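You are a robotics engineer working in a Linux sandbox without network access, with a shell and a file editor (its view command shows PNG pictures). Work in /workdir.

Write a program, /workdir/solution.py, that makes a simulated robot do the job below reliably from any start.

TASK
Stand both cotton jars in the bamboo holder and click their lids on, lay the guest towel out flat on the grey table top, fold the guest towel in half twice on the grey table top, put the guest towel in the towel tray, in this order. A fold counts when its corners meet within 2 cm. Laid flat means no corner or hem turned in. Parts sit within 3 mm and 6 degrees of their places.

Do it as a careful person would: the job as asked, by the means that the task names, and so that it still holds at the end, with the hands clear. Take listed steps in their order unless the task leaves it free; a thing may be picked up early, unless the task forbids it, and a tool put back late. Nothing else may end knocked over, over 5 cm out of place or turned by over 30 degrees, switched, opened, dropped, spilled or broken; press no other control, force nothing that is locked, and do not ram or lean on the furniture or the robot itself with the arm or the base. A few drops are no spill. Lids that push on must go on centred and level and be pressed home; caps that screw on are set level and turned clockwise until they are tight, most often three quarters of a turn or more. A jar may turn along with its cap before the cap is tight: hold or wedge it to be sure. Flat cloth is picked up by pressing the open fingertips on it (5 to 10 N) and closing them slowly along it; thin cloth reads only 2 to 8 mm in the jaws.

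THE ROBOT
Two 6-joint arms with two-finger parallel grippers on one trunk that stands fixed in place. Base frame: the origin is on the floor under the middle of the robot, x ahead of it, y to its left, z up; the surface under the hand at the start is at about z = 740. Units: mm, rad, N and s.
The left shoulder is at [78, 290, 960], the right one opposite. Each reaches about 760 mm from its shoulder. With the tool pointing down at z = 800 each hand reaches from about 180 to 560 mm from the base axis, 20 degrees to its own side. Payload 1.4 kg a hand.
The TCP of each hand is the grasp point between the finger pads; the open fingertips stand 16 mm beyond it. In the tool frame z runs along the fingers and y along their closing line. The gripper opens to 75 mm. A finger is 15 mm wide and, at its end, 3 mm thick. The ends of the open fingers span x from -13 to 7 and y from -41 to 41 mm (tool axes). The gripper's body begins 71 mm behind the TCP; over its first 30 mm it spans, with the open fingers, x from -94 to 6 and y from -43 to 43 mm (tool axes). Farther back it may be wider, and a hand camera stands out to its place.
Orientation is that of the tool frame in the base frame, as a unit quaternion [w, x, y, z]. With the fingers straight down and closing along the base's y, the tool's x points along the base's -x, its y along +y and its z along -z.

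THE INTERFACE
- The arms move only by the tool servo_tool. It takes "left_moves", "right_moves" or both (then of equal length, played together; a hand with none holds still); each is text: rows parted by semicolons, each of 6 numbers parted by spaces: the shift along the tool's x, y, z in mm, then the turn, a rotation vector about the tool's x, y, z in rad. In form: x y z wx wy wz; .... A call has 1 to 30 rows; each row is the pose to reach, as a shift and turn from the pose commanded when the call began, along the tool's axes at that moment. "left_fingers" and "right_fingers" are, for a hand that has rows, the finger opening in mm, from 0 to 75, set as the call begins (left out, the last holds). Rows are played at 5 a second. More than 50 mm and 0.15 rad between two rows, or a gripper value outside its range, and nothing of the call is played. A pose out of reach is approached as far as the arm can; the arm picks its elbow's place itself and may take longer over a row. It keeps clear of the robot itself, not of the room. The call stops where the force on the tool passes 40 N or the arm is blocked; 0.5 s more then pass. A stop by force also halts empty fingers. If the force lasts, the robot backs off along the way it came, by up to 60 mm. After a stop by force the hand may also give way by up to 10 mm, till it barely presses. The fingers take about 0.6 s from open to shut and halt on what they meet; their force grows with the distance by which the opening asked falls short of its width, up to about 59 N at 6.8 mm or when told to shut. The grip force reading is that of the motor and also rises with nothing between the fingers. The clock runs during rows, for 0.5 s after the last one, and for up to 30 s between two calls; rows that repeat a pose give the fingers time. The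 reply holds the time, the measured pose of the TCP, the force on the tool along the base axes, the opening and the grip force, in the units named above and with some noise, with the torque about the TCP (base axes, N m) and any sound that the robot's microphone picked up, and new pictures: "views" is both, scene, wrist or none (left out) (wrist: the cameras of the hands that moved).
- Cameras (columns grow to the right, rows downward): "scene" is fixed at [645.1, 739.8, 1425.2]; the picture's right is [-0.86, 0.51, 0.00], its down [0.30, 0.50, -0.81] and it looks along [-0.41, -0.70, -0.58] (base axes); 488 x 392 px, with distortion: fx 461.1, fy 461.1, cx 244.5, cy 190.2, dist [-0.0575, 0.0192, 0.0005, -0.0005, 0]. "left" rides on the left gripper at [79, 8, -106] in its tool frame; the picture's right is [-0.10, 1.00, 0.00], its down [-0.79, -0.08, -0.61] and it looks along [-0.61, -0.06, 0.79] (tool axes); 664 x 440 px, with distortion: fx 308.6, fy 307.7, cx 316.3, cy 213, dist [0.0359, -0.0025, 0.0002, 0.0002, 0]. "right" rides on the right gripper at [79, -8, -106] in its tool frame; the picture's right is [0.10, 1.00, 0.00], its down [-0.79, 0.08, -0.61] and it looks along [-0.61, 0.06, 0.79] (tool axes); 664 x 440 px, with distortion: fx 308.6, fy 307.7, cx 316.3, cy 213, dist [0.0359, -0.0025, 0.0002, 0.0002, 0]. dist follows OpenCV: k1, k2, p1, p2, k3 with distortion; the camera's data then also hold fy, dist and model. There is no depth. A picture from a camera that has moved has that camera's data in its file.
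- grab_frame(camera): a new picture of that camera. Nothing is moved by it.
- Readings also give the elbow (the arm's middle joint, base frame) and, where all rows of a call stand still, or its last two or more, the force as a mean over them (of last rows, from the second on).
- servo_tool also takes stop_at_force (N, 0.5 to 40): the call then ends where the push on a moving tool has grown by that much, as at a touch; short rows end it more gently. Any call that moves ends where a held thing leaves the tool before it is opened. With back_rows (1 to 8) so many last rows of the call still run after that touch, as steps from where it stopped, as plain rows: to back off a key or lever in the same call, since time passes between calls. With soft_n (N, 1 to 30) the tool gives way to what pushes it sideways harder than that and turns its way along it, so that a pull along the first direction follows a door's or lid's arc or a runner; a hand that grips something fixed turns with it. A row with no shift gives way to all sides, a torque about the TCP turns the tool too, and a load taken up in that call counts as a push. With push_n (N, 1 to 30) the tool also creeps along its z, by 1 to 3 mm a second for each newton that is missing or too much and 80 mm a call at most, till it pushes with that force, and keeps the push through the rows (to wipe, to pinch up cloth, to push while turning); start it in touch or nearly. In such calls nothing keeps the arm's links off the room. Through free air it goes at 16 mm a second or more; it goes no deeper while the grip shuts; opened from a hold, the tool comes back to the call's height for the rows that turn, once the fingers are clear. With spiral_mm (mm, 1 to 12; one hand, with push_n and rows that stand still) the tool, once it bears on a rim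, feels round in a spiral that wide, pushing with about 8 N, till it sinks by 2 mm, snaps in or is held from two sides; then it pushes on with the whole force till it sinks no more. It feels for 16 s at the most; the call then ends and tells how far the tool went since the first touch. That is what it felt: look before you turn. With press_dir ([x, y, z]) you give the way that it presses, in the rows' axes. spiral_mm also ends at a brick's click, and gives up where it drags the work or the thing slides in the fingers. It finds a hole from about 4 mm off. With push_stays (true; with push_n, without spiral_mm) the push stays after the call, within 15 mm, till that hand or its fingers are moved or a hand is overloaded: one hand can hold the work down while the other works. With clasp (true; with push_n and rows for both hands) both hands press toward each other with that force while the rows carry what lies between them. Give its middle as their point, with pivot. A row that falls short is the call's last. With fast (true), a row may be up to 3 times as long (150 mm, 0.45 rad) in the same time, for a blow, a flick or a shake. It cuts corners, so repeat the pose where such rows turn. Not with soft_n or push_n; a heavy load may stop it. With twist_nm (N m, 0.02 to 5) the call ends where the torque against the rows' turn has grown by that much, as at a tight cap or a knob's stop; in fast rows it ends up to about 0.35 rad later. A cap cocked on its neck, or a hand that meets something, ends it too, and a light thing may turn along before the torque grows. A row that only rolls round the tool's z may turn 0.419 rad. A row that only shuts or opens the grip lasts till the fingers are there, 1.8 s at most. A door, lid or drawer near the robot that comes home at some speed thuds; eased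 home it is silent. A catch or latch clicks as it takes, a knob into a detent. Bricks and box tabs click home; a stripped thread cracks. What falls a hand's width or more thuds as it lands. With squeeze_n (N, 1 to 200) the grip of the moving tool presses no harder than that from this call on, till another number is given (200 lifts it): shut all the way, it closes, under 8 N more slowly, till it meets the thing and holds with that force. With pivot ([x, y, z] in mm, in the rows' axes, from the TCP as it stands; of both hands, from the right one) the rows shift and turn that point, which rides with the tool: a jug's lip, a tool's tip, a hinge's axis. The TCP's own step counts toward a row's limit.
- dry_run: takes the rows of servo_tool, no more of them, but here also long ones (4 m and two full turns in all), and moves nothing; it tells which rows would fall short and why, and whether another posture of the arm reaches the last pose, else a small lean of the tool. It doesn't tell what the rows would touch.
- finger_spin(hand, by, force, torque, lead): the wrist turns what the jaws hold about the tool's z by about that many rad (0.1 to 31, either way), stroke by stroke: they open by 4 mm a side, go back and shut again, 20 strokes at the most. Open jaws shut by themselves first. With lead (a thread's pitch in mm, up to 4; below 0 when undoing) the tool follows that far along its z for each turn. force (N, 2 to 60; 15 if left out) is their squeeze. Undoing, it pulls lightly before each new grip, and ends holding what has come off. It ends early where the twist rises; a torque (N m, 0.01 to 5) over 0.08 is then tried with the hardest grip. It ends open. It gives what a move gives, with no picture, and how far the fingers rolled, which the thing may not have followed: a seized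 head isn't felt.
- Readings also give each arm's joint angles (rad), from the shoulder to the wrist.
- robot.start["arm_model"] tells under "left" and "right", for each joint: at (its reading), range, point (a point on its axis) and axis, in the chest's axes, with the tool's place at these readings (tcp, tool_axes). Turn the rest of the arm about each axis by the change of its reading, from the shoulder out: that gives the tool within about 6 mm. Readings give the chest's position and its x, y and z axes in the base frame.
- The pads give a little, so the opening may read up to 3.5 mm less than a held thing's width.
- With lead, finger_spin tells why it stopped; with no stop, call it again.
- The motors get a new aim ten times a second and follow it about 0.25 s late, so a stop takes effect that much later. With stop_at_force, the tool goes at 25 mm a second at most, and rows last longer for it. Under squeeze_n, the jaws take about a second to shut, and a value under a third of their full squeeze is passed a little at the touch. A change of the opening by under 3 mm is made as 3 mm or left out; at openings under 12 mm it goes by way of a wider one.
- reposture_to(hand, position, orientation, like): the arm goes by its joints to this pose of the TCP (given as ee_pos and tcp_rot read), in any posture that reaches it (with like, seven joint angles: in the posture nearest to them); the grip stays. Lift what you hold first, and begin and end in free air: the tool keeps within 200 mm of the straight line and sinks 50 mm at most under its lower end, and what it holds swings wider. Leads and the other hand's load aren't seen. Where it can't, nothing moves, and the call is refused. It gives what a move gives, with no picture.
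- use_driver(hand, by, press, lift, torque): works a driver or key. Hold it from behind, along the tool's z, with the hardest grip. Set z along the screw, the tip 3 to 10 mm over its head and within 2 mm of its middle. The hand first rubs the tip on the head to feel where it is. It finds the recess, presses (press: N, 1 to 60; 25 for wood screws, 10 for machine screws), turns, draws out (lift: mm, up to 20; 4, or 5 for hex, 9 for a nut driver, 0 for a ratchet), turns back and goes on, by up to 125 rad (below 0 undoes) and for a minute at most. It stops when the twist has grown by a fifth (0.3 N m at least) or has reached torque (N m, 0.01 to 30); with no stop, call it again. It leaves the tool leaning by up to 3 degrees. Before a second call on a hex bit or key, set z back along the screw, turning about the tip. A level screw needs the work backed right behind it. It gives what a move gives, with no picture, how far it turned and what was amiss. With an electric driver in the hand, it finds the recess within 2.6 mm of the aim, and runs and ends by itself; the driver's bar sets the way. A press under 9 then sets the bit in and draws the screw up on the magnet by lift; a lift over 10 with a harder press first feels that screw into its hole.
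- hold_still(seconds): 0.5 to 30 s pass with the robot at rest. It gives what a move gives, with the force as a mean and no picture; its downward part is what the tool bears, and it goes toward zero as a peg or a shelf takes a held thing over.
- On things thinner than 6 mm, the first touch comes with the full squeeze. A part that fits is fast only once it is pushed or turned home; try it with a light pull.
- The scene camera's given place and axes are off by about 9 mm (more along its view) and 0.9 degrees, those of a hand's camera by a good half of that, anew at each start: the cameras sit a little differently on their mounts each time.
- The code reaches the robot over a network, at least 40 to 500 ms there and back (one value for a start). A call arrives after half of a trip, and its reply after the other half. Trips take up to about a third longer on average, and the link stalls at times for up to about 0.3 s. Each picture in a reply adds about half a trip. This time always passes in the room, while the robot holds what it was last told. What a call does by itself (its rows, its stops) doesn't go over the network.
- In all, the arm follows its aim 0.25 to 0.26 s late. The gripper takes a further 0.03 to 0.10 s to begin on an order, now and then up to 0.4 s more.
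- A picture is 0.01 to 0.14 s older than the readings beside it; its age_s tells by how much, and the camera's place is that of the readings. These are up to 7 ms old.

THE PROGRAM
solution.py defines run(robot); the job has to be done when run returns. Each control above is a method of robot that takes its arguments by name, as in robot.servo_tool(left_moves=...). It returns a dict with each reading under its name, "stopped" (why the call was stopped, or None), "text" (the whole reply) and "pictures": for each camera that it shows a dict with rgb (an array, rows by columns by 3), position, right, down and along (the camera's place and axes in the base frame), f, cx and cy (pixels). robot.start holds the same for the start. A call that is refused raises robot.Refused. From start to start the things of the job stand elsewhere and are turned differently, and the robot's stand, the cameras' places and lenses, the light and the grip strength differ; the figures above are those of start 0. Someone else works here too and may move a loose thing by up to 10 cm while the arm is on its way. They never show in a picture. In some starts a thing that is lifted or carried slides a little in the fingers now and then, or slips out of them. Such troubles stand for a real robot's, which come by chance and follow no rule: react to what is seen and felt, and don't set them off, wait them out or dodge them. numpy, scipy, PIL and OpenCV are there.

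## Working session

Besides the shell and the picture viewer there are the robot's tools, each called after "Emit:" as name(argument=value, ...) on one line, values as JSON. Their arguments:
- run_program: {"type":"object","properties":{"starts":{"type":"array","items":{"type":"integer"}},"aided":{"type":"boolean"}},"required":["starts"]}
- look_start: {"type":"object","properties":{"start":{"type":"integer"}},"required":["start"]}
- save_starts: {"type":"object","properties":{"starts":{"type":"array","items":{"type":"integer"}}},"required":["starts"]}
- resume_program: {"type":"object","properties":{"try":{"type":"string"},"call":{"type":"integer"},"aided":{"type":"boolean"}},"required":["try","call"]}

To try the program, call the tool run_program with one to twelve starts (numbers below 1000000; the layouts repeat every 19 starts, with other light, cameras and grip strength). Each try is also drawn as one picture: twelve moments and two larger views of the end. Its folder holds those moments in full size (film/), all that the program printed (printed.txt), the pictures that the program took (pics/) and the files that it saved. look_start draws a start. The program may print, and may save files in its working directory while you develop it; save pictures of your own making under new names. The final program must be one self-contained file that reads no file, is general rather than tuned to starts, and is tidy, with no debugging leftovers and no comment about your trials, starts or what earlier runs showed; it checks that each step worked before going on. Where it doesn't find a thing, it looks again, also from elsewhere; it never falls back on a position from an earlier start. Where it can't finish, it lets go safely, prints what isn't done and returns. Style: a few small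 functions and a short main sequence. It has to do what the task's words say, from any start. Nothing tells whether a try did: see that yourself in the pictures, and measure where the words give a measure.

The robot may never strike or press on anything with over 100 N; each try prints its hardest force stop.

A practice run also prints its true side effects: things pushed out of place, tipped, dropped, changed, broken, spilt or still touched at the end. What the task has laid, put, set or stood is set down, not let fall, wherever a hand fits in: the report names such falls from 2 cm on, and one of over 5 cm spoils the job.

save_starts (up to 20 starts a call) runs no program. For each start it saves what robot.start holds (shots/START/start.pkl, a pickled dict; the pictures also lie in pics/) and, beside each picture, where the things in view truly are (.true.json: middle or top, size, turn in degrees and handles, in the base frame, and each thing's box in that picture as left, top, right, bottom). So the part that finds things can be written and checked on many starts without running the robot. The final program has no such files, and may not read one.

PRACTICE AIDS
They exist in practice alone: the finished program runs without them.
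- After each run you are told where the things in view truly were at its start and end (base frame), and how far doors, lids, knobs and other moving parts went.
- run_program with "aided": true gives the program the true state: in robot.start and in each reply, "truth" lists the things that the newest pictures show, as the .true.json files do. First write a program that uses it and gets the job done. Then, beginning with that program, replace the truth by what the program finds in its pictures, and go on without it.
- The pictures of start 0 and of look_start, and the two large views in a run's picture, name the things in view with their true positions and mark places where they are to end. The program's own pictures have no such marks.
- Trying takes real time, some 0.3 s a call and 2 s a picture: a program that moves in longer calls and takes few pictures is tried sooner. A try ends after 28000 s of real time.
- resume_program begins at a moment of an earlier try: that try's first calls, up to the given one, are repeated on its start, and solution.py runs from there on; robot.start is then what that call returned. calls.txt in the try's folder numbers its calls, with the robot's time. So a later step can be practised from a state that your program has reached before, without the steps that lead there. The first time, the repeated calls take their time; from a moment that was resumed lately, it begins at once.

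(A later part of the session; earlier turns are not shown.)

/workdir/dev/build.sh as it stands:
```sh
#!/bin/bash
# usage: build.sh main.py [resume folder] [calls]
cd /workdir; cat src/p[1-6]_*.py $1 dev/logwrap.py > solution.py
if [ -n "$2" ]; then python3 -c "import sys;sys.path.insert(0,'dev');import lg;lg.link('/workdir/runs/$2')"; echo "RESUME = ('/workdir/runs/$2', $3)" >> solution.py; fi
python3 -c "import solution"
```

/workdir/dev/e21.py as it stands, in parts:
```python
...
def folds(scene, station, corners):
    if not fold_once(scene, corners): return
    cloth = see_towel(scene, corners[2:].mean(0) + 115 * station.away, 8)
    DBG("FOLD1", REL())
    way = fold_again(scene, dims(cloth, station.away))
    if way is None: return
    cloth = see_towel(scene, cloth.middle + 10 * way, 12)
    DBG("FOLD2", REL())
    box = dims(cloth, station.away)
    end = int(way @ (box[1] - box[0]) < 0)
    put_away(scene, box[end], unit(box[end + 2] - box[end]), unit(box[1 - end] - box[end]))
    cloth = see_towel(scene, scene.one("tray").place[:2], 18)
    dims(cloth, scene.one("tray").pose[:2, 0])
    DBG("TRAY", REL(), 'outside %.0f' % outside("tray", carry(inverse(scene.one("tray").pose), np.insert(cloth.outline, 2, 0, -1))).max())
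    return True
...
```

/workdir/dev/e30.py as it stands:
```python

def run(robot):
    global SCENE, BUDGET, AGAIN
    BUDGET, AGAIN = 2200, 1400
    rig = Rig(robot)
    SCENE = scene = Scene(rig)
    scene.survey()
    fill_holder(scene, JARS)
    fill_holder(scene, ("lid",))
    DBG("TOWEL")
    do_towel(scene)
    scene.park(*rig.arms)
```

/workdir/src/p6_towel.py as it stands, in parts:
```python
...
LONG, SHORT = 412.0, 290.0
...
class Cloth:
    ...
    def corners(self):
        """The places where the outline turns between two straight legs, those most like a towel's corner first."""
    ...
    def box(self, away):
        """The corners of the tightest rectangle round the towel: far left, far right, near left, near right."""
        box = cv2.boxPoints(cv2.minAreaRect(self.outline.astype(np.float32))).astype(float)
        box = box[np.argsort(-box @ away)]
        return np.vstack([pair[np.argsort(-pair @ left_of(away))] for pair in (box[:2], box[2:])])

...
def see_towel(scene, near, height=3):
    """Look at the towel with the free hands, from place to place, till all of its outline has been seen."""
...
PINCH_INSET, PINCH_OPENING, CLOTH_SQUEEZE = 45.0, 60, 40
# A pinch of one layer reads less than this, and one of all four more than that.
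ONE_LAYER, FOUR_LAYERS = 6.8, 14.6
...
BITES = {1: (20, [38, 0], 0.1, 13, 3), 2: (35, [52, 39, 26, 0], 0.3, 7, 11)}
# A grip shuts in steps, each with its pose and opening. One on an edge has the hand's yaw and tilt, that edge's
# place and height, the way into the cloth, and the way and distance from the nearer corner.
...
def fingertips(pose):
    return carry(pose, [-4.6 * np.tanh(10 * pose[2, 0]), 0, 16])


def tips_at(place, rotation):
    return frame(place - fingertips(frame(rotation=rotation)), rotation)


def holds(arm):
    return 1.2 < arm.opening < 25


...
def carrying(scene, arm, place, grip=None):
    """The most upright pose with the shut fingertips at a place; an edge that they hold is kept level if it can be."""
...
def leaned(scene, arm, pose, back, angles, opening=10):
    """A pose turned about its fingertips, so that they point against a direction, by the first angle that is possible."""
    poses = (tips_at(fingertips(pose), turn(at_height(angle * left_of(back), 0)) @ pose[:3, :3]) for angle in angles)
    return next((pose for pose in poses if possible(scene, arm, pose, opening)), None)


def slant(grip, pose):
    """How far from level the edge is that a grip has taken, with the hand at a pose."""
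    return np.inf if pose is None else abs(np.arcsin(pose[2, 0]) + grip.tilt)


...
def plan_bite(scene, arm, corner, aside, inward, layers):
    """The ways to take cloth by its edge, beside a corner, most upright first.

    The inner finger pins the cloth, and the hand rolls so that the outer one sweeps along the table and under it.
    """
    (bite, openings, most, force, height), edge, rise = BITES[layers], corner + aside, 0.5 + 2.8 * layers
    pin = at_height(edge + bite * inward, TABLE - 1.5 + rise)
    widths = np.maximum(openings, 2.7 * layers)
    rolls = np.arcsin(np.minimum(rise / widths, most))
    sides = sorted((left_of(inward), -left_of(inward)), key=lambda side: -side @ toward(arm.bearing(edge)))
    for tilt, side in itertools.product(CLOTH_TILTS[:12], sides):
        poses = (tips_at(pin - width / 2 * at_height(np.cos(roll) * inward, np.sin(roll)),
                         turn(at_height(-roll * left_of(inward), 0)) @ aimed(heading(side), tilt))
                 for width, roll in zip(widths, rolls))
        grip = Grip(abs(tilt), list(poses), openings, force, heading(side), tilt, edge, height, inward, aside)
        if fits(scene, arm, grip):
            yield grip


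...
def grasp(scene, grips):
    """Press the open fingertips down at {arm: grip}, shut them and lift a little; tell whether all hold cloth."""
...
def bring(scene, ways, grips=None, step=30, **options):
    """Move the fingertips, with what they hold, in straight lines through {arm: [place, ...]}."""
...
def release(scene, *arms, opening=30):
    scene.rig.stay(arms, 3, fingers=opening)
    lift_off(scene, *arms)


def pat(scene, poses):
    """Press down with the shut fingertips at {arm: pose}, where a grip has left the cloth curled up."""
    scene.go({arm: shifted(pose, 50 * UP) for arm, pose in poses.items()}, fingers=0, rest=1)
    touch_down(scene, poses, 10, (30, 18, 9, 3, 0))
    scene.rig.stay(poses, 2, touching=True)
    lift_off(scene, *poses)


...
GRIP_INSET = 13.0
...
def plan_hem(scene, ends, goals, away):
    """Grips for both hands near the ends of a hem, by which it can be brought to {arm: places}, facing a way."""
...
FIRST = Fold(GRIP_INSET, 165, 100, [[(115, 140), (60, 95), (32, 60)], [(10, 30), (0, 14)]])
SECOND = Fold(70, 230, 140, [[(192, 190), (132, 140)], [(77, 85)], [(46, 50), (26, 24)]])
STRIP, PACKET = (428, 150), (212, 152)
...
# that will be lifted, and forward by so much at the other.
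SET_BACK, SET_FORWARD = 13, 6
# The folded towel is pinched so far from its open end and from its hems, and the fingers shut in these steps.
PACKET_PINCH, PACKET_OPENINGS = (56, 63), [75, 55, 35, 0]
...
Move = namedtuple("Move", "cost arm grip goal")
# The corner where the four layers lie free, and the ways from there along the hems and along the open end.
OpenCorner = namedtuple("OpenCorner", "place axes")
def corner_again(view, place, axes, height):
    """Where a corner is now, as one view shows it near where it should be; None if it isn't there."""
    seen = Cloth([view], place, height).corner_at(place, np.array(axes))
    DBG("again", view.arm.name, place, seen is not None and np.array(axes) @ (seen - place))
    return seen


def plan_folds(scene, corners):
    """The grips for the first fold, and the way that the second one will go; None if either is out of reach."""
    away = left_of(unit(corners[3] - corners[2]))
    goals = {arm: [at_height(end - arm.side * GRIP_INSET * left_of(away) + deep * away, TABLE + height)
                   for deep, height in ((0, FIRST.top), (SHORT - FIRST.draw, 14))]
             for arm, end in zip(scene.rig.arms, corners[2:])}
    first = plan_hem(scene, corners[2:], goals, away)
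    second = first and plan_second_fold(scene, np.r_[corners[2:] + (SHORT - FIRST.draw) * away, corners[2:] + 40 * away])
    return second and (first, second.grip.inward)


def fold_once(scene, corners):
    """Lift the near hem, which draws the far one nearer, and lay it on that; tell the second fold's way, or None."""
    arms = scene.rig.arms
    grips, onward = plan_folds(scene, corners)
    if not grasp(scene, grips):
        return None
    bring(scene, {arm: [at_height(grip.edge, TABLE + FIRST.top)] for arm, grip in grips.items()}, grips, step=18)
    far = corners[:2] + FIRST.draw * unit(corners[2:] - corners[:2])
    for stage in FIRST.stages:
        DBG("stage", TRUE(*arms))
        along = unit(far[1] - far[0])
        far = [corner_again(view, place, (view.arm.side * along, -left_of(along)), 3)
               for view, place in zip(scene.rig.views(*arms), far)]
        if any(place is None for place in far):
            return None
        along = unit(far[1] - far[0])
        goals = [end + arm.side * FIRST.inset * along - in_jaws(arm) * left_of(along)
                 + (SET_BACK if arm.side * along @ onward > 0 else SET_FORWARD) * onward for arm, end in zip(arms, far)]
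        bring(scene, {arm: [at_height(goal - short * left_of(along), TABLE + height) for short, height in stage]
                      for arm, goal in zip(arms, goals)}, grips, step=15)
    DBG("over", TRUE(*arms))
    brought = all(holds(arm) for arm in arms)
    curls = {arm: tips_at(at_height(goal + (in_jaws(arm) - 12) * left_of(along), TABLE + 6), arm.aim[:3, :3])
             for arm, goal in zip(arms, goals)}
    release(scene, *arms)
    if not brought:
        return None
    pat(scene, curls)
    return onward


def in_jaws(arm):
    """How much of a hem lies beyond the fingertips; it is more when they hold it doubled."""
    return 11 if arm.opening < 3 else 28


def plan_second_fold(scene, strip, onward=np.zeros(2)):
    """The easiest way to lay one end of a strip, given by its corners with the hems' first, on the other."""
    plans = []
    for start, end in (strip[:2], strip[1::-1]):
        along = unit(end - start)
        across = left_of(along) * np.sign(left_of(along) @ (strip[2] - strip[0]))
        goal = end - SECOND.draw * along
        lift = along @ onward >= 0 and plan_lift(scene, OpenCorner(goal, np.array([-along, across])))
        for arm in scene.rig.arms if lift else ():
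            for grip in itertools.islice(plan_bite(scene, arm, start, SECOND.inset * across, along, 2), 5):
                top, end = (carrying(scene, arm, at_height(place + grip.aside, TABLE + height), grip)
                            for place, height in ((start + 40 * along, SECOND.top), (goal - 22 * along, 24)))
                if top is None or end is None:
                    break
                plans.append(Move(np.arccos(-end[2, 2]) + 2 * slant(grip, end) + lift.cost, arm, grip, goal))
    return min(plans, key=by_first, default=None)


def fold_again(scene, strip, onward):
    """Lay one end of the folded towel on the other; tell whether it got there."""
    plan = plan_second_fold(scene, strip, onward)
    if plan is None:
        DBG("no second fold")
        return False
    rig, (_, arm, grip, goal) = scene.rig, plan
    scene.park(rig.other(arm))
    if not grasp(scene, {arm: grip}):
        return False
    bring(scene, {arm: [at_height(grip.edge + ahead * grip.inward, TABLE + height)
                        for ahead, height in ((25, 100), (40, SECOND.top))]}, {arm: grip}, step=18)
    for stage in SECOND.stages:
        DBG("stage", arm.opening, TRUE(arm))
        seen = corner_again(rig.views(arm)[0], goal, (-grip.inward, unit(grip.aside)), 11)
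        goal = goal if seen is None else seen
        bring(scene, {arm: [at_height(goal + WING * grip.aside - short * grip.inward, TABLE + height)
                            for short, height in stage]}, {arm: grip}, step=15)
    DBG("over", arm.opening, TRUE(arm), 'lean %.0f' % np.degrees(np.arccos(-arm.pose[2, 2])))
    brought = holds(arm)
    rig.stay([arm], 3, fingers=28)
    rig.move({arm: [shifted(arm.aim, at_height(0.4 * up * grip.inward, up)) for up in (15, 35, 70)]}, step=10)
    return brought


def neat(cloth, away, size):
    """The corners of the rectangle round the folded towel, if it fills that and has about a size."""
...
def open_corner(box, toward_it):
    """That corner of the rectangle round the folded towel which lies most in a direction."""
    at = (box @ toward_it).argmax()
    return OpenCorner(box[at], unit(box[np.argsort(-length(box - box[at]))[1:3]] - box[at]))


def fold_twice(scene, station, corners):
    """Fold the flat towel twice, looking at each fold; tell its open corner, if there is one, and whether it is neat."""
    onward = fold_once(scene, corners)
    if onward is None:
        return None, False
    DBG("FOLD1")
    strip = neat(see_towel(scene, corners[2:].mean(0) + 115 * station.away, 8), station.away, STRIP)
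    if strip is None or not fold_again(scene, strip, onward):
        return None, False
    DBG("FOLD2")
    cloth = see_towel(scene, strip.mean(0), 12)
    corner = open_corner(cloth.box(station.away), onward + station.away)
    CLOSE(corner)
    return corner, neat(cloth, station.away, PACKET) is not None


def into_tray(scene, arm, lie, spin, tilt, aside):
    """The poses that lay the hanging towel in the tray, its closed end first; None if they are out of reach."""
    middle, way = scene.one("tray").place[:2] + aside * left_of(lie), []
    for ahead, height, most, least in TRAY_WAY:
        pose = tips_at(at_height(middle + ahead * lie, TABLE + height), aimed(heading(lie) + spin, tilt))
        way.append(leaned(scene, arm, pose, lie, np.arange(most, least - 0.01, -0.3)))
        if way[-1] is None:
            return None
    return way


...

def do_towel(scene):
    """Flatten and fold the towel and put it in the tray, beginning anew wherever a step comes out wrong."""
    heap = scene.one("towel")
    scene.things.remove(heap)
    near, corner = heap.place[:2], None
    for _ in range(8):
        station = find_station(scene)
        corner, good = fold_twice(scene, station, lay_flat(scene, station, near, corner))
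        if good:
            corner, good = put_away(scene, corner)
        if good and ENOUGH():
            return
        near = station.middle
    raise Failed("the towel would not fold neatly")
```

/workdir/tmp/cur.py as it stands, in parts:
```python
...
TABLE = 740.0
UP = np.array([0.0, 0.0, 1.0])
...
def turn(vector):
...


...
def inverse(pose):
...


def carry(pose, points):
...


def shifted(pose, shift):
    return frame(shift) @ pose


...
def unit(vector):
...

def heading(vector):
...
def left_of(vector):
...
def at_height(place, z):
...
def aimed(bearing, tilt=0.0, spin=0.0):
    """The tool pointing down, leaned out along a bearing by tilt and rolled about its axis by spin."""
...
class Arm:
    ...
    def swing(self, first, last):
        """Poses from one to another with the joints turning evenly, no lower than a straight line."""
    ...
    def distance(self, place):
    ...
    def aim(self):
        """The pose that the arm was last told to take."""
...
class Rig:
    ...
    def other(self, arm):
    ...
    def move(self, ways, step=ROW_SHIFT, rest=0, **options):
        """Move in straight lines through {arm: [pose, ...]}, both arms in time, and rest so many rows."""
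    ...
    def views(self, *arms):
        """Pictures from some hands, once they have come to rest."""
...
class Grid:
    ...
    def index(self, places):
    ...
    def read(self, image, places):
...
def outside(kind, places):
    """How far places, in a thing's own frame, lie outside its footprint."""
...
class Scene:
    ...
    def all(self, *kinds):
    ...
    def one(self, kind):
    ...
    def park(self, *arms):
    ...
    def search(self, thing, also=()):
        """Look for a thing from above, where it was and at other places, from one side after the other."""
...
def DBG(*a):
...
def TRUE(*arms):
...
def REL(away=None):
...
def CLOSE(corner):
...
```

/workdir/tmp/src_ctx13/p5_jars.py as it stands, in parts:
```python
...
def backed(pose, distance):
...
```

```bash
cd /workdir; cp -r src tmp/src_ctx14; python3 - <<'EOF'
import re
p='src/p6_towel.py'; s=open(p).read()
def sub(a,b,n=1):
    global s
    assert s.count(a)>=1,a
    s=s.replace(a,b) if n==0 else s.replace(a,b,n)
def between(a,b,new):
    global s
    i=s.index(a); j=s.index(b,i); s=s[:i]+new+s[j:]
between('# A pinch of one layer reads','# A grip shuts in steps','''# A pinch of one layer reads less than this, and the edge of all four more than that.
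ONE_LAYER, FOUR_LAYERS = 6.8, 8.3
# To take so many layers by their edge: how far from it and how high they are pinned, the openings, the most roll,
# the force on the table (a fingertip that is pressed hard sticks, so long sweeps are light), and the edge's height.
BITES = {1: (20, 3.3, [38, 0], 0.1, 13, 3), 2: (35, 6.1, [52, 39, 26, 0], 0.3, 7, 11),
         4: (52, 12.5, [72, 58, 44, 31, 20, 0], 0.66, 8, 16)}
''')
sub('''    (bite, openings, most, force, height), edge, rise = BITES[layers], corner + aside, 0.5 + 2.8 * layers
''','''    (bite, rise, openings, most, force, height), edge = BITES[layers], corner + aside
''')
between('# The folded towel is pinched so far','# The corner where the four layers','''# The folded towel is held by its open end, so far from its hems.
PACKET_INSET = 50
# The hand's way up from the table with it: how far toward the closed end, how high, and how far the hand leans.
LIFT = [(20, 90, 0.5), (50, 160, 0.2), (70, 215, 0)]
# Its way down into the tray, from the tray's middle; where the first lean is out of reach, it goes toward the second.
TRAY_WAY = [(97, 211, 0, 0.45), (93, 174, 0, 0.45), (45, 131, 0.15, 0.6), (-10, 78, 0.36, 0.2),
            (-42, 36, 0.75, 0.35), (-46, 15, 0.75, 0.35)]
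Move = namedtuple("Move", "cost arm grip goal")
''')
sub('SET_BACK, SET_FORWARD = 13, 6','SET_BACK, SET_FORWARD = 17, 6')
between('def plan_folds(','    if not grasp(scene, grips):','''def plan_folds(scene, corners):
    """The grips for the first fold; None if that or any later step is out of reach."""
    away = left_of(unit(corners[3] - corners[2]))
    goals = {arm: [at_height(end - arm.side * GRIP_INSET * left_of(away) + deep * away, TABLE + height)
                   for deep, height in ((0, FIRST.top), (SHORT - FIRST.draw, 14))]
             for arm, end in zip(scene.rig.arms, corners[2:])}
    grips = plan_hem(scene, corners[2:], goals, away)
    return grips if grips and plan_second_fold(scene, corners[2:] + (SHORT - FIRST.draw) * away) else None


def fold_once(scene, corners):
    """Lift the near hem, which draws the far one nearer, and lay it on that; tell whether it got there."""
    arms, grips = scene.rig.arms, plan_folds(scene, corners)
''')
between('    if not grasp(scene, grips):\n        return None\n    bring(scene, {arm: [at_height(grip.edge, TABLE + FIRST.top)]','def in_jaws','''    if not grasp(scene, grips):
        return False
    bring(scene, {arm: [at_height(grip.edge, TABLE + FIRST.top)] for arm, grip in grips.items()}, grips, step=18)
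    far = corners[:2] + FIRST.draw * unit(corners[2:] - corners[:2])
    for stage in FIRST.stages:
        DBG("stage", TRUE(*arms))
        along = unit(far[1] - far[0])
        far = [corner_again(view, place, (view.arm.side * along, -left_of(along)), 3)
               for view, place in zip(scene.rig.views(*arms), far)]
        if any(place is None for place in far):
            return False
        along = unit(far[1] - far[0])
        goals = [end + (arm.side * FIRST.inset + shift) * along - in_jaws(arm) * left_of(along)
                 for arm, end, shift in zip(arms, far, (SET_BACK, SET_FORWARD))]
        bring(scene, {arm: [at_height(goal - short * left_of(along), TABLE + height) for short, height in stage]
                      for arm, goal in zip(arms, goals)}, grips, step=15)
    DBG("over", TRUE(*arms))
    brought = all(holds(arm) for arm in arms)
    curls = {arm: tips_at(at_height(goal + (in_jaws(arm) - 12) * left_of(along), TABLE + 6), arm.aim[:3, :3])
             for arm, goal in zip(arms, goals)}
    release(scene, *arms)
    if brought:
        pat(scene, curls)
    return brought


''')
between('def plan_second_fold','    if plan is None:\n        DBG("no second fold")','''def plan_second_fold(scene, ends):
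    """The easiest way to lay a strip's left end on its right one, given the ends of its hems."""
    along, plans = unit(ends[1] - ends[0]), []
    across, goal = -left_of(along), ends[1] - SECOND.draw * along
    for arm in scene.rig.arms if plan_lift(scene, OpenCorner(goal, np.array([-along, across]))) else ():
        for grip in itertools.islice(plan_bite(scene, arm, ends[0], SECOND.inset * across, along, 2), 5):
            top, end = (carrying(scene, arm, at_height(place + grip.aside, TABLE + height), grip)
                        for place, height in ((ends[0] + 40 * along, SECOND.top), (goal - 22 * along, 24)))
            if top is None or end is None:
                break
            plans.append(Move(np.arccos(-end[2, 2]) + 2 * slant(grip, end), arm, grip, goal))
    return min(plans, key=by_first, default=None)


def fold_again(scene, ends):
    """Lay the left end of the folded towel on its right one; tell whether it got there."""
    plan = plan_second_fold(scene, ends)
''')
sub('''    onward = fold_once(scene, corners)
    if onward is None:
        return None, False
''','''    if not fold_once(scene, corners):
        return None, False
''')
sub('fold_again(scene, strip, onward):\n        return None, False','fold_again(scene, strip[:2]):\n        return None, False')
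sub('open_corner(cloth.box(station.away), onward + station.away)','open_corner(cloth.box(station.away), station.away - left_of(station.away))')
between('def into_tray','def do_towel','''def into_tray(scene, arm, grip, lie):
    """The poses that lay the hanging towel in the tray, its closed end first; None if they are out of reach."""
    rotation = aimed(grip.yaw + heading(lie) - heading(grip.inward), grip.tilt)
    middle = scene.one("tray").place[:2] + (PACKET_INSET - PACKET[1] / 2) * left_of(lie)
    way = []
    for ahead, height, *leans in TRAY_WAY:
        pose = tips_at(at_height(middle + ahead * lie, TABLE + height), rotation)
        way.append(leaned(scene, arm, pose, -lie, np.linspace(*leans, 4)))
        if way[-1] is None:
            return None
    return way


def plan_lift(scene, corner):
    """The hand and grip that take the folded towel by its open end, and their way into the tray."""
    tray, (inward, across) = scene.one("tray"), corner.axes
    arm = min(scene.rig.arms, key=lambda arm: arm.distance(tray.place))
    plans = []
    for grip in itertools.islice(plan_bite(scene, arm, corner.place, PACKET_INSET * across, inward, 4), 4):
        for lie in (tray.pose[:2, 1], -tray.pose[:2, 1]):
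            way = into_tray(scene, arm, grip, lie)
            if way:
                plans.append(Move(2 * grip.cost - abs(way[-1][2, 1]), arm, grip, way))
    return min(plans, key=by_first, default=None)


def slip_out(scene, arm, pose):
    """Let go of an edge at a pose: open with the lower finger kept still, and draw the fingers back."""
    pose = shifted(pose, 11 * pose[:3, 1] * np.sign(pose[2, 1]))
    scene.rig.move({arm: [pose]}, rest=2, fingers=32)
    scene.rig.move({arm: [backed(pose, 50), shifted(backed(pose, 70), 20 * UP)]}, step=10)


def pick_up(scene, corner):
    """Take the folded towel by its open end, with all four layers in the jaws; tell the plan for that, or None."""
    plan = plan_lift(scene, corner)
    if plan is None: DBG("no lift")
    for _ in range(2 if plan else 0):
        scene.park(scene.rig.other(plan.arm))
        if grasp(scene, {plan.arm: plan.grip}) and plan.arm.opening > FOUR_LAYERS:
            return plan
        if holds(plan.arm):
            scene.rig.move({plan.arm: [shifted(plan.arm.aim, -20 * UP)]}, step=10)
            slip_out(scene, plan.arm, plan.arm.aim)
        DBG("put back", REL())
    return None


def put_away(scene, corner):
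    """Carry the folded towel into the tray; tell its open corner, and whether it lies within the rim and still neat."""
    rig, tray = scene.rig, scene.one("tray")
    scene.search(tray)
    plan = pick_up(scene, corner)
    if plan is None:
        return corner, False
    _, arm, grip, way = plan
    start = fingertips(arm.pose)[:2]
    rig.move({arm: [tips_at(at_height(start + ahead * grip.inward, TABLE + height),
                            turn(at_height(-lean * left_of(grip.inward), 0)) @ aimed(grip.yaw, grip.tilt))
                    for ahead, height, lean in LIFT]}, step=15, rest=2)
    DBG("hanging", arm.opening, REL())
    rig.move({arm: arm.swing(arm.aim, way[0])}, step=22, rest=4)
    rig.move({arm: way[1:3]}, step=12)
    rig.move({arm: way[3:]}, step=10)
    DBG("down", arm.opening, 'leans', [int(np.degrees(np.arcsin(abs(p[2, 1])))) for p in way], REL())
    slip_out(scene, arm, way[-1])
    DBG("TRAY")
    cloth = see_towel(scene, tray.place[:2], 18)
    beyond = outside("tray", carry(inverse(tray.pose), np.insert(cloth.outline, 2, 0, -1))).max()
    outward = unit((fingertips(way[-1]) - fingertips(way[0]))[:2])
    corner = open_corner(cloth.box(outward), outward + left_of(outward))
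    DBG("beyond", beyond)
    CLOSE(corner)
    return corner, neat(cloth, outward, PACKET) is not None and beyond < 0


''')
open(p,'w').write(s)
EOF
cat tmp/t13.py tmp/t14.py; cat src/p5_jars.py
```

```text
import sys,json,glob,pickle,time;sys.path.insert(0,'/workdir/dev')
import replay,numpy as np,cv2
S=replay.load();S.DBG=lambda*a:print(*a,end=' ')
from montage import montage
NAME={'bamboo holder':'holder','towel tray':'tray','grey table top':'table'}
def layout(s):
    T={}
    for f in glob.glob(f'/workdir/shots/{s}/pics/*.true.json')+glob.glob(f'/workdir/shots/{s+19}/pics/*.true.json'):
        for t in json.load(open(f))['things']:
            c=t.get('centre',t.get('top'))
            if t['name'] in NAME: T[NAME[t['name']]]=S.Thing(NAME[t['name']],S.frame([c[0],c[1],740],S.about_z(np.radians(t['yaw']))))
            if t['name']=='guest towel':tw=np.array(t['own_corners'])
    class R: start=pickle.load(open(f'/workdir/shots/{s}/start.pkl','rb'))
    sc=S.Scene(S.Rig(R));sc.things=list(T.values())
    if not sc.all('tray'): sc.things.append(S.Thing('tray',sc.one('table').pose@S.frame([375,-150,0])))
    far=max(S.pockets(sc),key=lambda p:S.reach_to(sc,p));a=min(sc.rig.arms,key=lambda a:a.distance(far))
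    if a.distance(far)>665: sc.one('holder').pose=S.shifted(sc.one('holder').pose,S.at_height(-S.toward(a.bearing(far))*(a.distance(far)-655),0))
    for p in S.pockets(sc): sc.things+=[S.Thing('green jar',S.frame(p)),S.Thing('lid',S.frame(p+[0,0,64]))]
    return sc,tw
if __name__=='__main__':
  ims=[]
  for s in range(19):
    sc,tw=layout(s);t0=time.time();print(s,end=' ')
    im=np.full((300,400,3),255,np.uint8);px=lambda p:np.stack([200-np.asarray(p)[...,1]/4,260-np.asarray(p)[...,0]/4],-1).round().astype(np.int32)
    for t in sc.things:
        z=S.KINDS[t.kind].size
        if len(z)==2: cv2.polylines(im,[px(S.carry(t.pose,np.array([[1,1,0],[1,-1,0],[-1,-1,0],[-1,1,0]])*[z[0]/2,z[1]/2,0]))],True,(0,0,0))
    cv2.rectangle(im,px([168,437]).tolist(),px([-68,-437]).tolist(),(150,150,150))
    for a in sc.rig.arms: cv2.circle(im,px(a.foot).tolist(),660//4,(255,200,200))
    for k,p in enumerate(tw):cv2.circle(im,px(p).tolist(),2,(0,0,255) if k==2 else (0,160,0),-1)
    try:
        st=S.find_station(sc);cv2.polylines(im,[px(S.station_points(st,np.array([1,1,-1,-1])*210,np.array([1,-1,-1,1])*150))],True,(160,160,0),2)
    except S.Failed as e:print(e,end='')
    print('%.1fs'%(time.time()-t0));ims.append(im)
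  cv2.imwrite('tmp/v.png',montage(ims,5,0.8,[str(i) for i in range(19)]))
import sys;sys.path.insert(0,'/workdir/tmp');from t13 import *
ims=[]
for s in range(19):
    sc,tw=layout(s);t0=time.time();print(s,end=' ')
    im=np.full((300,400,3),255,np.uint8);px=lambda p:np.stack([200-np.asarray(p)[...,1]/4,260-np.asarray(p)[...,0]/4],-1).round().astype(np.int32)
    for t in sc.things:
        z=S.KINDS[t.kind].size
        if len(z)==2: cv2.polylines(im,[px(S.carry(t.pose,np.array([[1,1,0],[1,-1,0],[-1,-1,0],[-1,1,0]])*[z[0]/2,z[1]/2,0]))],True,(0,0,0))
    cv2.rectangle(im,px([168,437]).tolist(),px([-68,-437]).tolist(),(150,150,150))
    for a in sc.rig.arms: cv2.circle(im,px(a.foot).tolist(),660//4,(255,200,200))
    for k,p in enumerate(tw):cv2.circle(im,px(p).tolist(),2,(0,0,255) if k==2 else (0,160,0),-1)
    try:
        st=S.find_station(sc);F=S.station_points(st,np.array([1,-1,1,-1])*206,np.array([1,1,-1,-1])*145);cv2.polylines(im,[px(F[[0,1,3,2]])],True,(160,160,0),2)
        P=S.plan_second_fold(sc,np.r_[F[2:]+190*st.away,F[2:]+40*st.away]);a=P.grip.edge;b=P.goal+P.grip.aside;cv2.arrowedLine(im,px(a).tolist(),px(b).tolist(),(255,0,0) if P.arm.side>0 else (0,0,255))
        print('f2',P.arm.name,'tilt %.0f cost %.2f'%(np.degrees(P.grip.tilt),P.cost),'to', 'left' if P.grip.inward[1]>0 else 'right',end=' ')
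        M=S.plan_lift(sc,S.OpenCorner(P.goal,np.array([-P.grip.inward,S.unit(P.grip.aside)])));print('lift tilt %.0f'%np.degrees(M.grip.tilt),'outward' if sc.rig.arms[1].distance(M.goal[-1][:3,3])>sc.rig.arms[1].distance(M.goal[0][:3,3]) else 'inward',end=' ')
    except S.Failed as e:print(e,end='')
    print('%.1fs'%(time.time()-t0));ims.append(im)
cv2.imwrite('tmp/v.png',montage(ims,5,0.8,[str(i) for i in range(19)]))


# ---------------------------------------------------------------- jars and lids

SQUEEZE = 40
EASY_REACH = 655
LONG_SLIDE = 12
TILTS = np.radians([0, 10, -10, 20, -20, 30, -30, 38, -40, 45, 50, 55, 60])
# For picking up and for letting go: the jaws' opening; and the width that they then hold.
Jaws = namedtuple("Jaws", "taking leaving width")
JAWS = {"lid": Jaws(46, 34, 16), "green jar": Jaws(75, 66, 49), "white jar": Jaws(75, 66, 49)}
Plan = namedtuple("Plan", "cost thing arm tilt take_yaw put_yaw", defaults=[None] * 5)
IN_HAND = np.array([2.0, 2.0, 3.0, 0.015, 0.015, 0.3])


class Lost(Failed):
    """A thing is not where it was thought to be; the arguments are the thing and other places to try."""


def hand_on(kind, place, yaw, tilt):
    """The tool's pose when it holds a jar by its wall, or a lid by its knob, that stands at a place."""
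    rotation = aimed(yaw, tilt)
    if kind == "lid":
        height, pad = LID_TOP + 1.5 + 7 * np.cos(tilt) + 6 * abs(np.sin(tilt)), [0, 0, 9]
    else:
        height, pad = 40 + 8 * abs(np.sin(tilt)), [-3, 0, 3]
    return frame(place + UP * height - rotation @ pad, rotation)


def backed(pose, distance):
    return pose @ frame([0, 0, -distance])


def best_yaw(scene, arm, thing, place, tilt, opening):
    """The cost and heading of the best way to hold a thing at a place with some tilt."""
    best = (np.inf, 0.0)
    touching = [t for t in scene.things if t is thing or t.kind == "towel" or length(t.place[:2] - place[:2]) < 10]
    free = copy.copy(arm)
    free.held = None
    for swerve in sorted(np.radians(np.arange(-90, 91, 15)), key=abs):
        yaw = arm.bearing(place) + swerve
        pose = hand_on(thing.kind, place, yaw, tilt)
        slack = min(arm.slack(p) for p in (pose, backed(pose, 85), shifted(pose, 40 * UP)))
        barred = any(length(twist_of(inverse(pose) @ other) * np.repeat([1, 100], 3)) < 30 for other in scene.barred)
        if slack < 0.03 or abs(swerve) > best[0] or barred:
            continue
        room = min(scene.room(free, backed(pose, back), opening, touching) for back in (0, 45, 95))
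        if room > 3:
            best = min(best, (abs(swerve) + 0.15 * max(0, 14 - room) + 6 * max(0, 0.25 - slack), yaw))
    return best


def plan_carry(scene, thing, source, target):
    """The easiest way to carry a thing from one place to another in one grip; endless cost if none."""
    jaws, best = JAWS[thing.kind], Plan(np.inf)
    for arm, tilt in itertools.product(scene.rig.arms, TILTS):
        lean = 2 * abs(tilt) + 10 * max(0, tilt - 0.8) * (thing.kind == "lid")
        if lean < best.cost and max(arm.distance(source), arm.distance(target)) < 740:
            put_cost, put_yaw = best_yaw(scene, arm, thing, target, tilt, jaws.leaving)
            if put_cost < best.cost:
                take_cost, take_yaw = best_yaw(scene, arm, thing, source, tilt, jaws.taking)
                best = min(best, Plan(lean + take_cost + put_cost, thing, arm, tilt, take_yaw, put_yaw), key=by_first)
    return best


def free_places(scene, near, count):
    """Places on the table, within easy reach and with room round them, the nearest first."""
    places = [at_height(p, TABLE) for p in Grid(near, 420, 60).places.reshape(-1, 2)]
    places = [p for p in places if 260 < min(arm.distance(p) for arm in scene.rig.arms) < 560
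              and scene.inside_table(p) > 60 and min(scene.gap(p[None]), p[0] - 190) > 65]
    return sorted(places, key=lambda p: length(p[:2] - near[:2]))[:count]


def plan_relay(scene, thing, target):
    """A free place from which a thing is easily brought to its target: the cost in all, and the plan to get there."""
    best = (np.inf, None, None)
    for place in free_places(scene, (thing.place + target) / 2, 20):
        onward = plan_carry(scene, thing, place, target).cost
        if onward < best[0]:
            plan = plan_carry(scene, thing, thing.place, place)
            best = min(best, (onward + plan.cost, place, plan), key=by_first)
    return best


def holding(arm):
    return -5 < arm.opening - JAWS[arm.held.kind].width < 3


def take(scene, plan):
    """Close in on a thing, looking at it twice on the way, and grip it."""
    rig, arm, thing, jaws = scene.rig, plan.arm, plan.thing, JAWS[plan.thing.kind]
    scene.park(rig.other(arm))

    def grip(back):
        return backed(hand_on(thing.kind, thing.place, plan.take_yaw, plan.tilt), back)

    view = scene.look({arm: grip(95)}, fingers=75)[0]
    off = scene.refind(view, thing)
    DBG("take", thing.kind, off, thing.place)
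    if off is None or off > 15:
        raise Lost(thing)
    rig.move({arm: [grip(50)]}, step=20, fingers=max(60, jaws.taking))
    off = scene.refind(rig.views(arm)[0], thing)
    DBG("take", thing.kind, off, thing.place)
    if off is not None and off <= 10:
        rig.move({arm: [grip(back) for back in (30, 20, 12, 8, 4, 2, 0)]}, 10, fingers=jaws.taking)
    if length(arm.place - grip(0)[:3, 3]) > 8:
        scene.barred += [grip(0)] * rig.stopped
        rig.move({arm: [backed(arm.pose, 45)]})
        raise Lost(thing)
    DBG("at grip", twist_of(inverse(grip(0)) @ arm.pose)[:3])
    arm.held = Thing(thing.kind, inverse(arm.pose) @ thing.pose)
    arm.held.pose[1, 3] = 0
    rig.stay([arm], 6, fingers=0, squeeze_n=SQUEEZE)
    scene.moved(thing, thing.pose)
    scene.things.remove(thing)


def let_go(scene, arm, thing, place):
    """Open the fingers and draw back; the thing is thought to stand at a place then."""
    scene.rig.stay([arm], 4, fingers=JAWS[thing.kind].leaving)
    arm.held, thing.pose = None, frame(place)
    scene.things.append(thing)
    scene.rig.move({arm: [backed(arm.pose, 45), shifted(backed(arm.pose, 80), 10 * UP)]}, 20)


def check_grip(scene, plan):
    """If the thing has left the fingers, it is somewhere on the way here."""
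    if not holding(plan.arm):
        DBG("DROPPED", plan.arm.opening, NEWS())
        here, source = plan.arm.place, plan.thing.place
        let_go(scene, plan.arm, plan.thing, at_height(here, TABLE))
        raise Lost(plan.thing, source, (here + source) / 2)


def see_held(view):
    """Measure how far the held thing has slid in the fingers; a jar's outline tells only of a long slide."""
    arm, held = view.arm, view.arm.held
    slides = [(0, 0, 0), (5, 0, 0), (10, 0, 0)]
    if held.kind != "lid":
        slides = itertools.product(range(0, 45, 7), (0, 10), (0, 0.2, -0.2))
    best = (0.4, held.pose)
    for down, aside, swing in slides:
        guess = nudge([aside, 0, 0, 0, swing, 0]) @ held.pose @ frame(-down * UP)
        found = fit(view, held.kind, arm.pose @ guess, 8, IN_HAND)
        if convincing(found, 0.25, 0):
            pose = arm.mount @ found.seen
            best = max(best, (found.matched + 0.1 * (length(pose[:3, 3] - held.place) < 10), pose), key=by_first)
    slid = length(best[1][:3, 3] - held.place)
    DBG("held", held.kind, (best[1] - held.pose)[:3, 3], 57 * twist_of(inverse(held.pose) @ best[1])[3:], "%.2f" % best[0])
    if held.kind == "lid" or slid > LONG_SLIDE:
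        held.pose = best[1]
    return slid


def upright_at(arm, place, yaw):
    """The tool's pose that stands what it holds upright at a place."""
    tool = inverse(arm.held.pose)
    return frame(place, about_z(yaw - heading(tool[:, 1]) + np.pi / 2)) @ tool


def foot(arm):
    return (arm.pose @ arm.held.pose)[:3, 3]


def hover(scene, plan, place):
    """Carry the held thing close to a place; give the view from there, less that thing, and how far it has slid."""
    arm = plan.arm
    goal = upright_at(arm, place, plan.put_yaw)
    poses = [shifted(backed(goal, back), up * UP) for back, up in ((65, 0), (50, 22), (30, 40), (0, 50))]
    check_grip(scene, plan)
    scene.park(scene.rig.other(arm))
    for _ in range(2):
        stopped = scene.go({arm: next((p for p in poses if scene.room(arm, p) > 10), poses[-1])}, step=23, rest=1)
        check_grip(scene, plan)
        if not stopped:
            break
    view = scene.rig.views(arm)[0]
    slid = see_held(view)
    return view.without([Thing(arm.held.kind, arm.pose @ arm.held.pose)]), slid


def lower(scene, plan, place, depth):
    """Lower the held thing into a hole of some depth, feeling round if it meets the rim; tell whether it is in."""
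    rig, arm = scene.rig, plan.arm
    over = upright_at(arm, place + (depth + 7) * UP, plan.put_yaw)
    rig.move({arm: [raised(over, (arm.place[2] + over[2, 3]) / 2), over]}, step=5, stop_at_force=18)
    for force in (14, 22):
        check_grip(scene, plan)
        rig.move({arm: [upright_at(arm, place - (2 if depth else 12) * UP, plan.put_yaw)]}, step=3, stop_at_force=force)
        DBG("down", rig.stopped, foot(arm) - place, arm.force)
        if foot(arm)[2] - place[2] < (4 if depth else 8):
            return True
        if see_held(rig.views(arm)[0]) > LONG_SLIDE:
            return False
        if depth:
            rig.stay([arm], 4, push_n=10, spiral_mm=5, press_dir=(-UP @ arm.pose[:3, :3]).round(4).tolist())
            DBG("spiral", foot(arm) - place, arm.force, NEWS())
    return foot(arm)[2] - place[2] < 4


def click(rig, arm):
    """Press the held lid down, harder the second time, till it is heard to snap home."""
    for force in (25, 32):
        if "snap" not in rig.heard:
            rig.press(arm, force)
            DBG("click", force, foot(arm), arm.force, NEWS())
    return "snap" in rig.heard


def pockets(scene):
    return carry(scene.one("holder").pose, [[x, 0, POCKET_FLOOR] for x in (-POCKET_SPACING, POCKET_SPACING)])


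def reach_to(scene, place):
    return min(arm.distance(place) for arm in scene.rig.arms)


def seated(scene, kinds, index):
    return [thing for thing in scene.all(*kinds) if thing.seat == index]


def seat(scene, kind, index):
    """What a jar or lid is to stand on at one of the pockets, where exactly, and how deep it sinks in."""
    if kind != "lid":
        return scene.one("holder"), pockets(scene)[index], HOLDER_TOP - POCKET_FLOOR
    jar = seated(scene, JARS, index)[0]
    return jar, jar.place + UP * (JAR_HEIGHT - LID_PLUG), LID_PLUG


def bring_home(scene, plan, index):
    """Bring the held thing into its seat, measuring that on the way; tell whether it got there."""
    rig, arm, thing, holder, searched = scene.rig, plan.arm, plan.thing, scene.one("holder"), False
    for _ in range(5):
        support, place, _ = seat(scene, thing.kind, index)
        cost, yaw = best_yaw(scene, arm, thing, place, plan.tilt, JAWS[thing.kind].leaving)
        if cost == np.inf:
            break
        plan, before = plan._replace(put_yaw=yaw), support.pose
        view, slid = hover(scene, plan, place)
        if slid > LONG_SLIDE:
            break
        off = scene.refind(view, support)
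        DBG("support", support.kind, off, support.place)
        if not searched and (off is None or off > 10 and support is not holder):
            support.pose, searched = before, True
            scene.search(holder)
        elif off is None or off <= 10:
            rig.heard, searched = "", False
            done = lower(scene, plan, *seat(scene, thing.kind, index)[1:]) and (thing.kind != "lid" or click(rig, arm))
            scene.moved(holder, holder.pose)
            if done:
                return True
            rig.move({arm: [shifted(arm.pose, 25 * UP)]}, step=10)
    return False


def put_aside(scene, plan, places):
    """Set the held thing down on the table, at the first of some places that the hand gets to."""
    for place in places:
        cost, yaw = best_yaw(scene, plan.arm, plan.thing, place, plan.tilt, JAWS[plan.thing.kind].leaving)
        if cost < np.inf:
            plan = plan._replace(put_yaw=yaw)
            hover(scene, plan, place)
            if not lower(scene, plan, place, 0):
                lower(scene, plan, place, 0)
            return let_go(scene, plan.arm, plan.thing, place)
    raise Failed("there is no place to put the %s down" % plan.thing.kind)


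def draw_holder(scene, arm):
    """If a pocket is beyond easy reach, draw the holder nearer by the jar that a hand holds in it."""
    holder, far = scene.one("holder"), max(pockets(scene), key=lambda p: reach_to(scene, p))
    if reach_to(scene, far) <= EASY_REACH + 10:
        return
    outline = carry(holder.pose, np.vstack([ring(36, 0, x) for x in (-50, 0, 50)]))
    pulls = [at_height(-toward(one.bearing(far) + aside) * (one.distance(far) - EASY_REACH) / np.cos(aside), 0)
             for one in scene.rig.arms for aside in (0, 0.35, -0.35, 0.7, -0.7)]
    pulls = [pull for pull in pulls if arm.slack(shifted(arm.pose, pull)) > 0] or [np.zeros(3)]
    others = scene.all("towel", "holder") + [jar for jar in scene.all(*JARS) if jar.seat is not None]
    pull = max(pulls, key=lambda pull: min(25, scene.gap(outline + pull, others)) - 0.1 * length(pull))
    DBG("pull", pull)
    scene.rig.move({arm: [shifted(arm.pose, pull + 2 * UP)]}, step=6)
    scene.moved(holder, shifted(holder.pose, pull))


def fill_pocket(scene, kinds, empty):
    """Carry the handiest loose jar or lid to an empty seat, or else to a place from which that is easier."""
    index = next((k for k in empty if reach_to(scene, pockets(scene)[k]) < EASY_REACH + 40), empty[-1])
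    place = seat(scene, kinds[0], index)[1]
    loose = seated(scene, kinds, None)
    loose = [thing for thing in loose if thing.place[2] > TABLE + 1] or loose
    plan = min((plan_carry(scene, thing, thing.place, place) for thing in loose), key=by_first)
    if plan.cost > 3:
        cost, aside, relay = min((plan_relay(scene, thing, place) for thing in loose), key=by_first)
        if cost < plan.cost:
            DBG("RELAY", relay.thing.kind, relay.arm.name, np.degrees(relay[3:]), aside)
            take(scene, relay)
            return put_aside(scene, relay, [aside] + free_places(scene, aside, 20))
    if plan.cost == np.inf:
        raise Failed("no hand can bring a %s to the holder" % loose[0].kind)
    DBG("PLAN", plan.thing.kind, plan.arm.name, np.degrees(plan[3:]), plan.cost)
    take(scene, plan)
    home = bring_home(scene, plan, index)
    if home and kinds == JARS:
        draw_holder(scene, plan.arm)
        if index != empty[0]:
            scene.rig.move({plan.arm: [shifted(plan.arm.pose, 30 * UP)]}, step=8)
            index = next((k for k in empty if bring_home(scene, plan, k)), None)
    if not home or index is None:
        return put_aside(scene, plan, free_places(scene, plan.thing.place, 40))
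    let_go(scene, plan.arm, plan.thing, seat(scene, plan.thing.kind, index)[1])
    plan.thing.seat = index
    confirm(scene, plan.arm, plan.thing)


def confirm(scene, arm, thing):
    """See that a jar or lid sits in its seat; if not, it counts as loose again."""
    view, holder = scene.rig.views(arm)[0], scene.one("holder")
    DBG("holder", scene.refind(view, holder))
    for again in (False, True):
        if again:
            view = scene.search(holder)
        pose = scene.measure(view, thing)
        DBG("confirm", pose is not None and pose[:3, 3] - thing.place)
        if pose is not None and length(pose[:3, 3] - thing.place) < 6:
            return
    thing.pose, thing.seat = frame(at_height(thing.place, TABLE)), None
    raise Lost(thing)


def fill_holder(scene, kinds):
    """Give each pocket its jar, or each jar its lid, the farther one first."""
    for _ in range(12):
        empty = [k for k in (0, 1) if not seated(scene, kinds, k)]
        if not empty:
            return
        try:
            fill_pocket(scene, kinds, sorted(empty, key=lambda k: -reach_to(scene, pockets(scene)[k])))
        except Lost as lost:
            DBG("lost")
            scene.search(lost.args[0], lost.args[1:])
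    raise Failed("a %s would not go into its place" % kinds[0])
```

```bash
cd /workdir; dev/build.sh dev/e30.py; python3 - <<'EOF'
s=open('tmp/t14.py').read()
s=s.replace("np.r_[F[2:]+190*st.away,F[2:]+40*st.away]","F[2:]+190*st.away").replace("else 'inward',end=' ')","else 'inward',[int(np.degrees(np.arcsin(abs(p[2,1])))) for p in M.goal],end=' ')")
open('tmp/t14.py','w').write(s)
EOF
cat dev/replay.py | head -20; time python3 tmp/t14.py
```

```text
"""Offline replay of a logged run with the present source; hooks by monkeypatching."""
import sys,os;sys.path.insert(0,'/workdir/dev');sys.path.insert(0,'/workdir')
import lg
def load(main='dev/e2.py'):
    import glob,types
    src=''.join(open(f).read() for f in sorted(glob.glob('/workdir/src/p[1-6]_*.py')))+open('/workdir/'+main).read()+open('/workdir/dev/logwrap.py').read()
    open('/workdir/tmp/cur.py','w').write(src)
    sys.path.insert(0,'/workdir/tmp');import cur
    return cur
def replay(S,run,upto=10**6):
    F='/workdir/runs/'+run;lg.link(F)
    S.LOG=S.Logged(None,F,upto)
    try:S._run(S.LOG)
    except KeyboardInterrupt:pass
0 station -5.319040618683042 [ 445. -130.] 0.0 f2 right tilt 24 cost 0.47 to right lift tilt 0 inward [8, 8, 8, 20, 42, 42] 1.6s
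1 station -8.131914561292195 [ 400. -265.] 0.0 f2 right tilt 0 cost 0.00 to right lift tilt -8 inward [0, 0, 8, 20, 35, 20] 1.7s
2 station -2.3400876396285284 [ 415. -130.] 0.0 f2 right tilt 18 cost 0.36 to right lift tilt 0 inward [8, 8, 8, 20, 42, 42] 1.5s
3 there is no room on the table to lay the towel out8.9s
4 station 14.518074170842503 [ 430. -130.] 0.0 f2 right tilt 18 cost 0.35 to right lift tilt 0 inward [25, 25, 8, 20, 42, 42] 1.2s
5 station -3.536536997685402 [415.  20.] 0.0 f2 left tilt 0 cost 0.00 to right lift tilt 0 inward [0, 0, 8, 20, 35, 35] 1.0s
6 station 15.823183136861749 [430. 110.] 0.0 f2 left tilt 0 cost 0.00 to right lift tilt 0 inward [0, 0, 8, 20, 27, 27] 1.0s
7 station -2.847839273731584 [ 415. -130.] 0.0 f2 right tilt 18 cost 0.36 to right lift tilt 0 inward [8, 8, 8, 20, 42, 42] 1.1s
8 there is no room on the table to lay the towel out8.9s
9 station 12.269967094511664 [445. -55.] 0.0 f2 left tilt 6 cost 0.28 to right lift tilt 0 inward [17, 8, 8, 20, 42, 42] 1.0s
10 station -0.9437837946038986 [430. -25.] 0.0 f2 left tilt 18 cost 0.35 to right lift tilt 0 inward [0, 0, 8, 20, 42, 35] 1.0s
11 station 11.766552296197712 [430. -10.] 0.0 f2 left tilt 0 cost 0.16 to right lift tilt 0 inward [8, 0, 8, 20, 42, 42] 1.0s
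12 station 4.593631401897863 [445.  35.] 0.0 f2 left tilt 0 cost 0.00 to right lift tilt 0 inward [8, 0, 8, 20, 42, 42] 1.0s
13 station 8.70839418179984 [ 430. -115.] 0.0 f2 right tilt 24 cost 0.48 to right lift tilt 0 inward [8, 8, 8, 20, 42, 42] 1.1s
14 station 17.203437123251103 [430. -85.] 0.0 f2 left tilt 12 cost 0.34 to right lift tilt 0 inward [8, 8, 8, 20, 42, 42] 1.1s
15 station -0.0902759888368898 [415.  65.] 0.0 f2 left tilt 0 cost 0.00 to right lift tilt 0 inward [25, 25, 8, 20, 42, 42] 0.9s
16 station -4.698508548872383 [ 505. -250.] 10.0 f2 right tilt 0 cost 0.00 to right lift tilt 24 inward [25, 25, 8, 20, 42, 42] 3.0s
17 station 21.653627358568322 [445.  20.] 0.0 f2 left tilt 0 cost 0.00 to right lift tilt 0 inward [8, 0, 8, 20, 42, 42] 0.9s
18 station 16.313095267028537 [430. 110.] 0.0 f2 left tilt 0 cost 0.00 to right lift tilt 0 inward [0, 0, 8, 20, 27, 27] 0.9s
real	0m39.615s
user	0m38.136s
sys	0m1.594s
```

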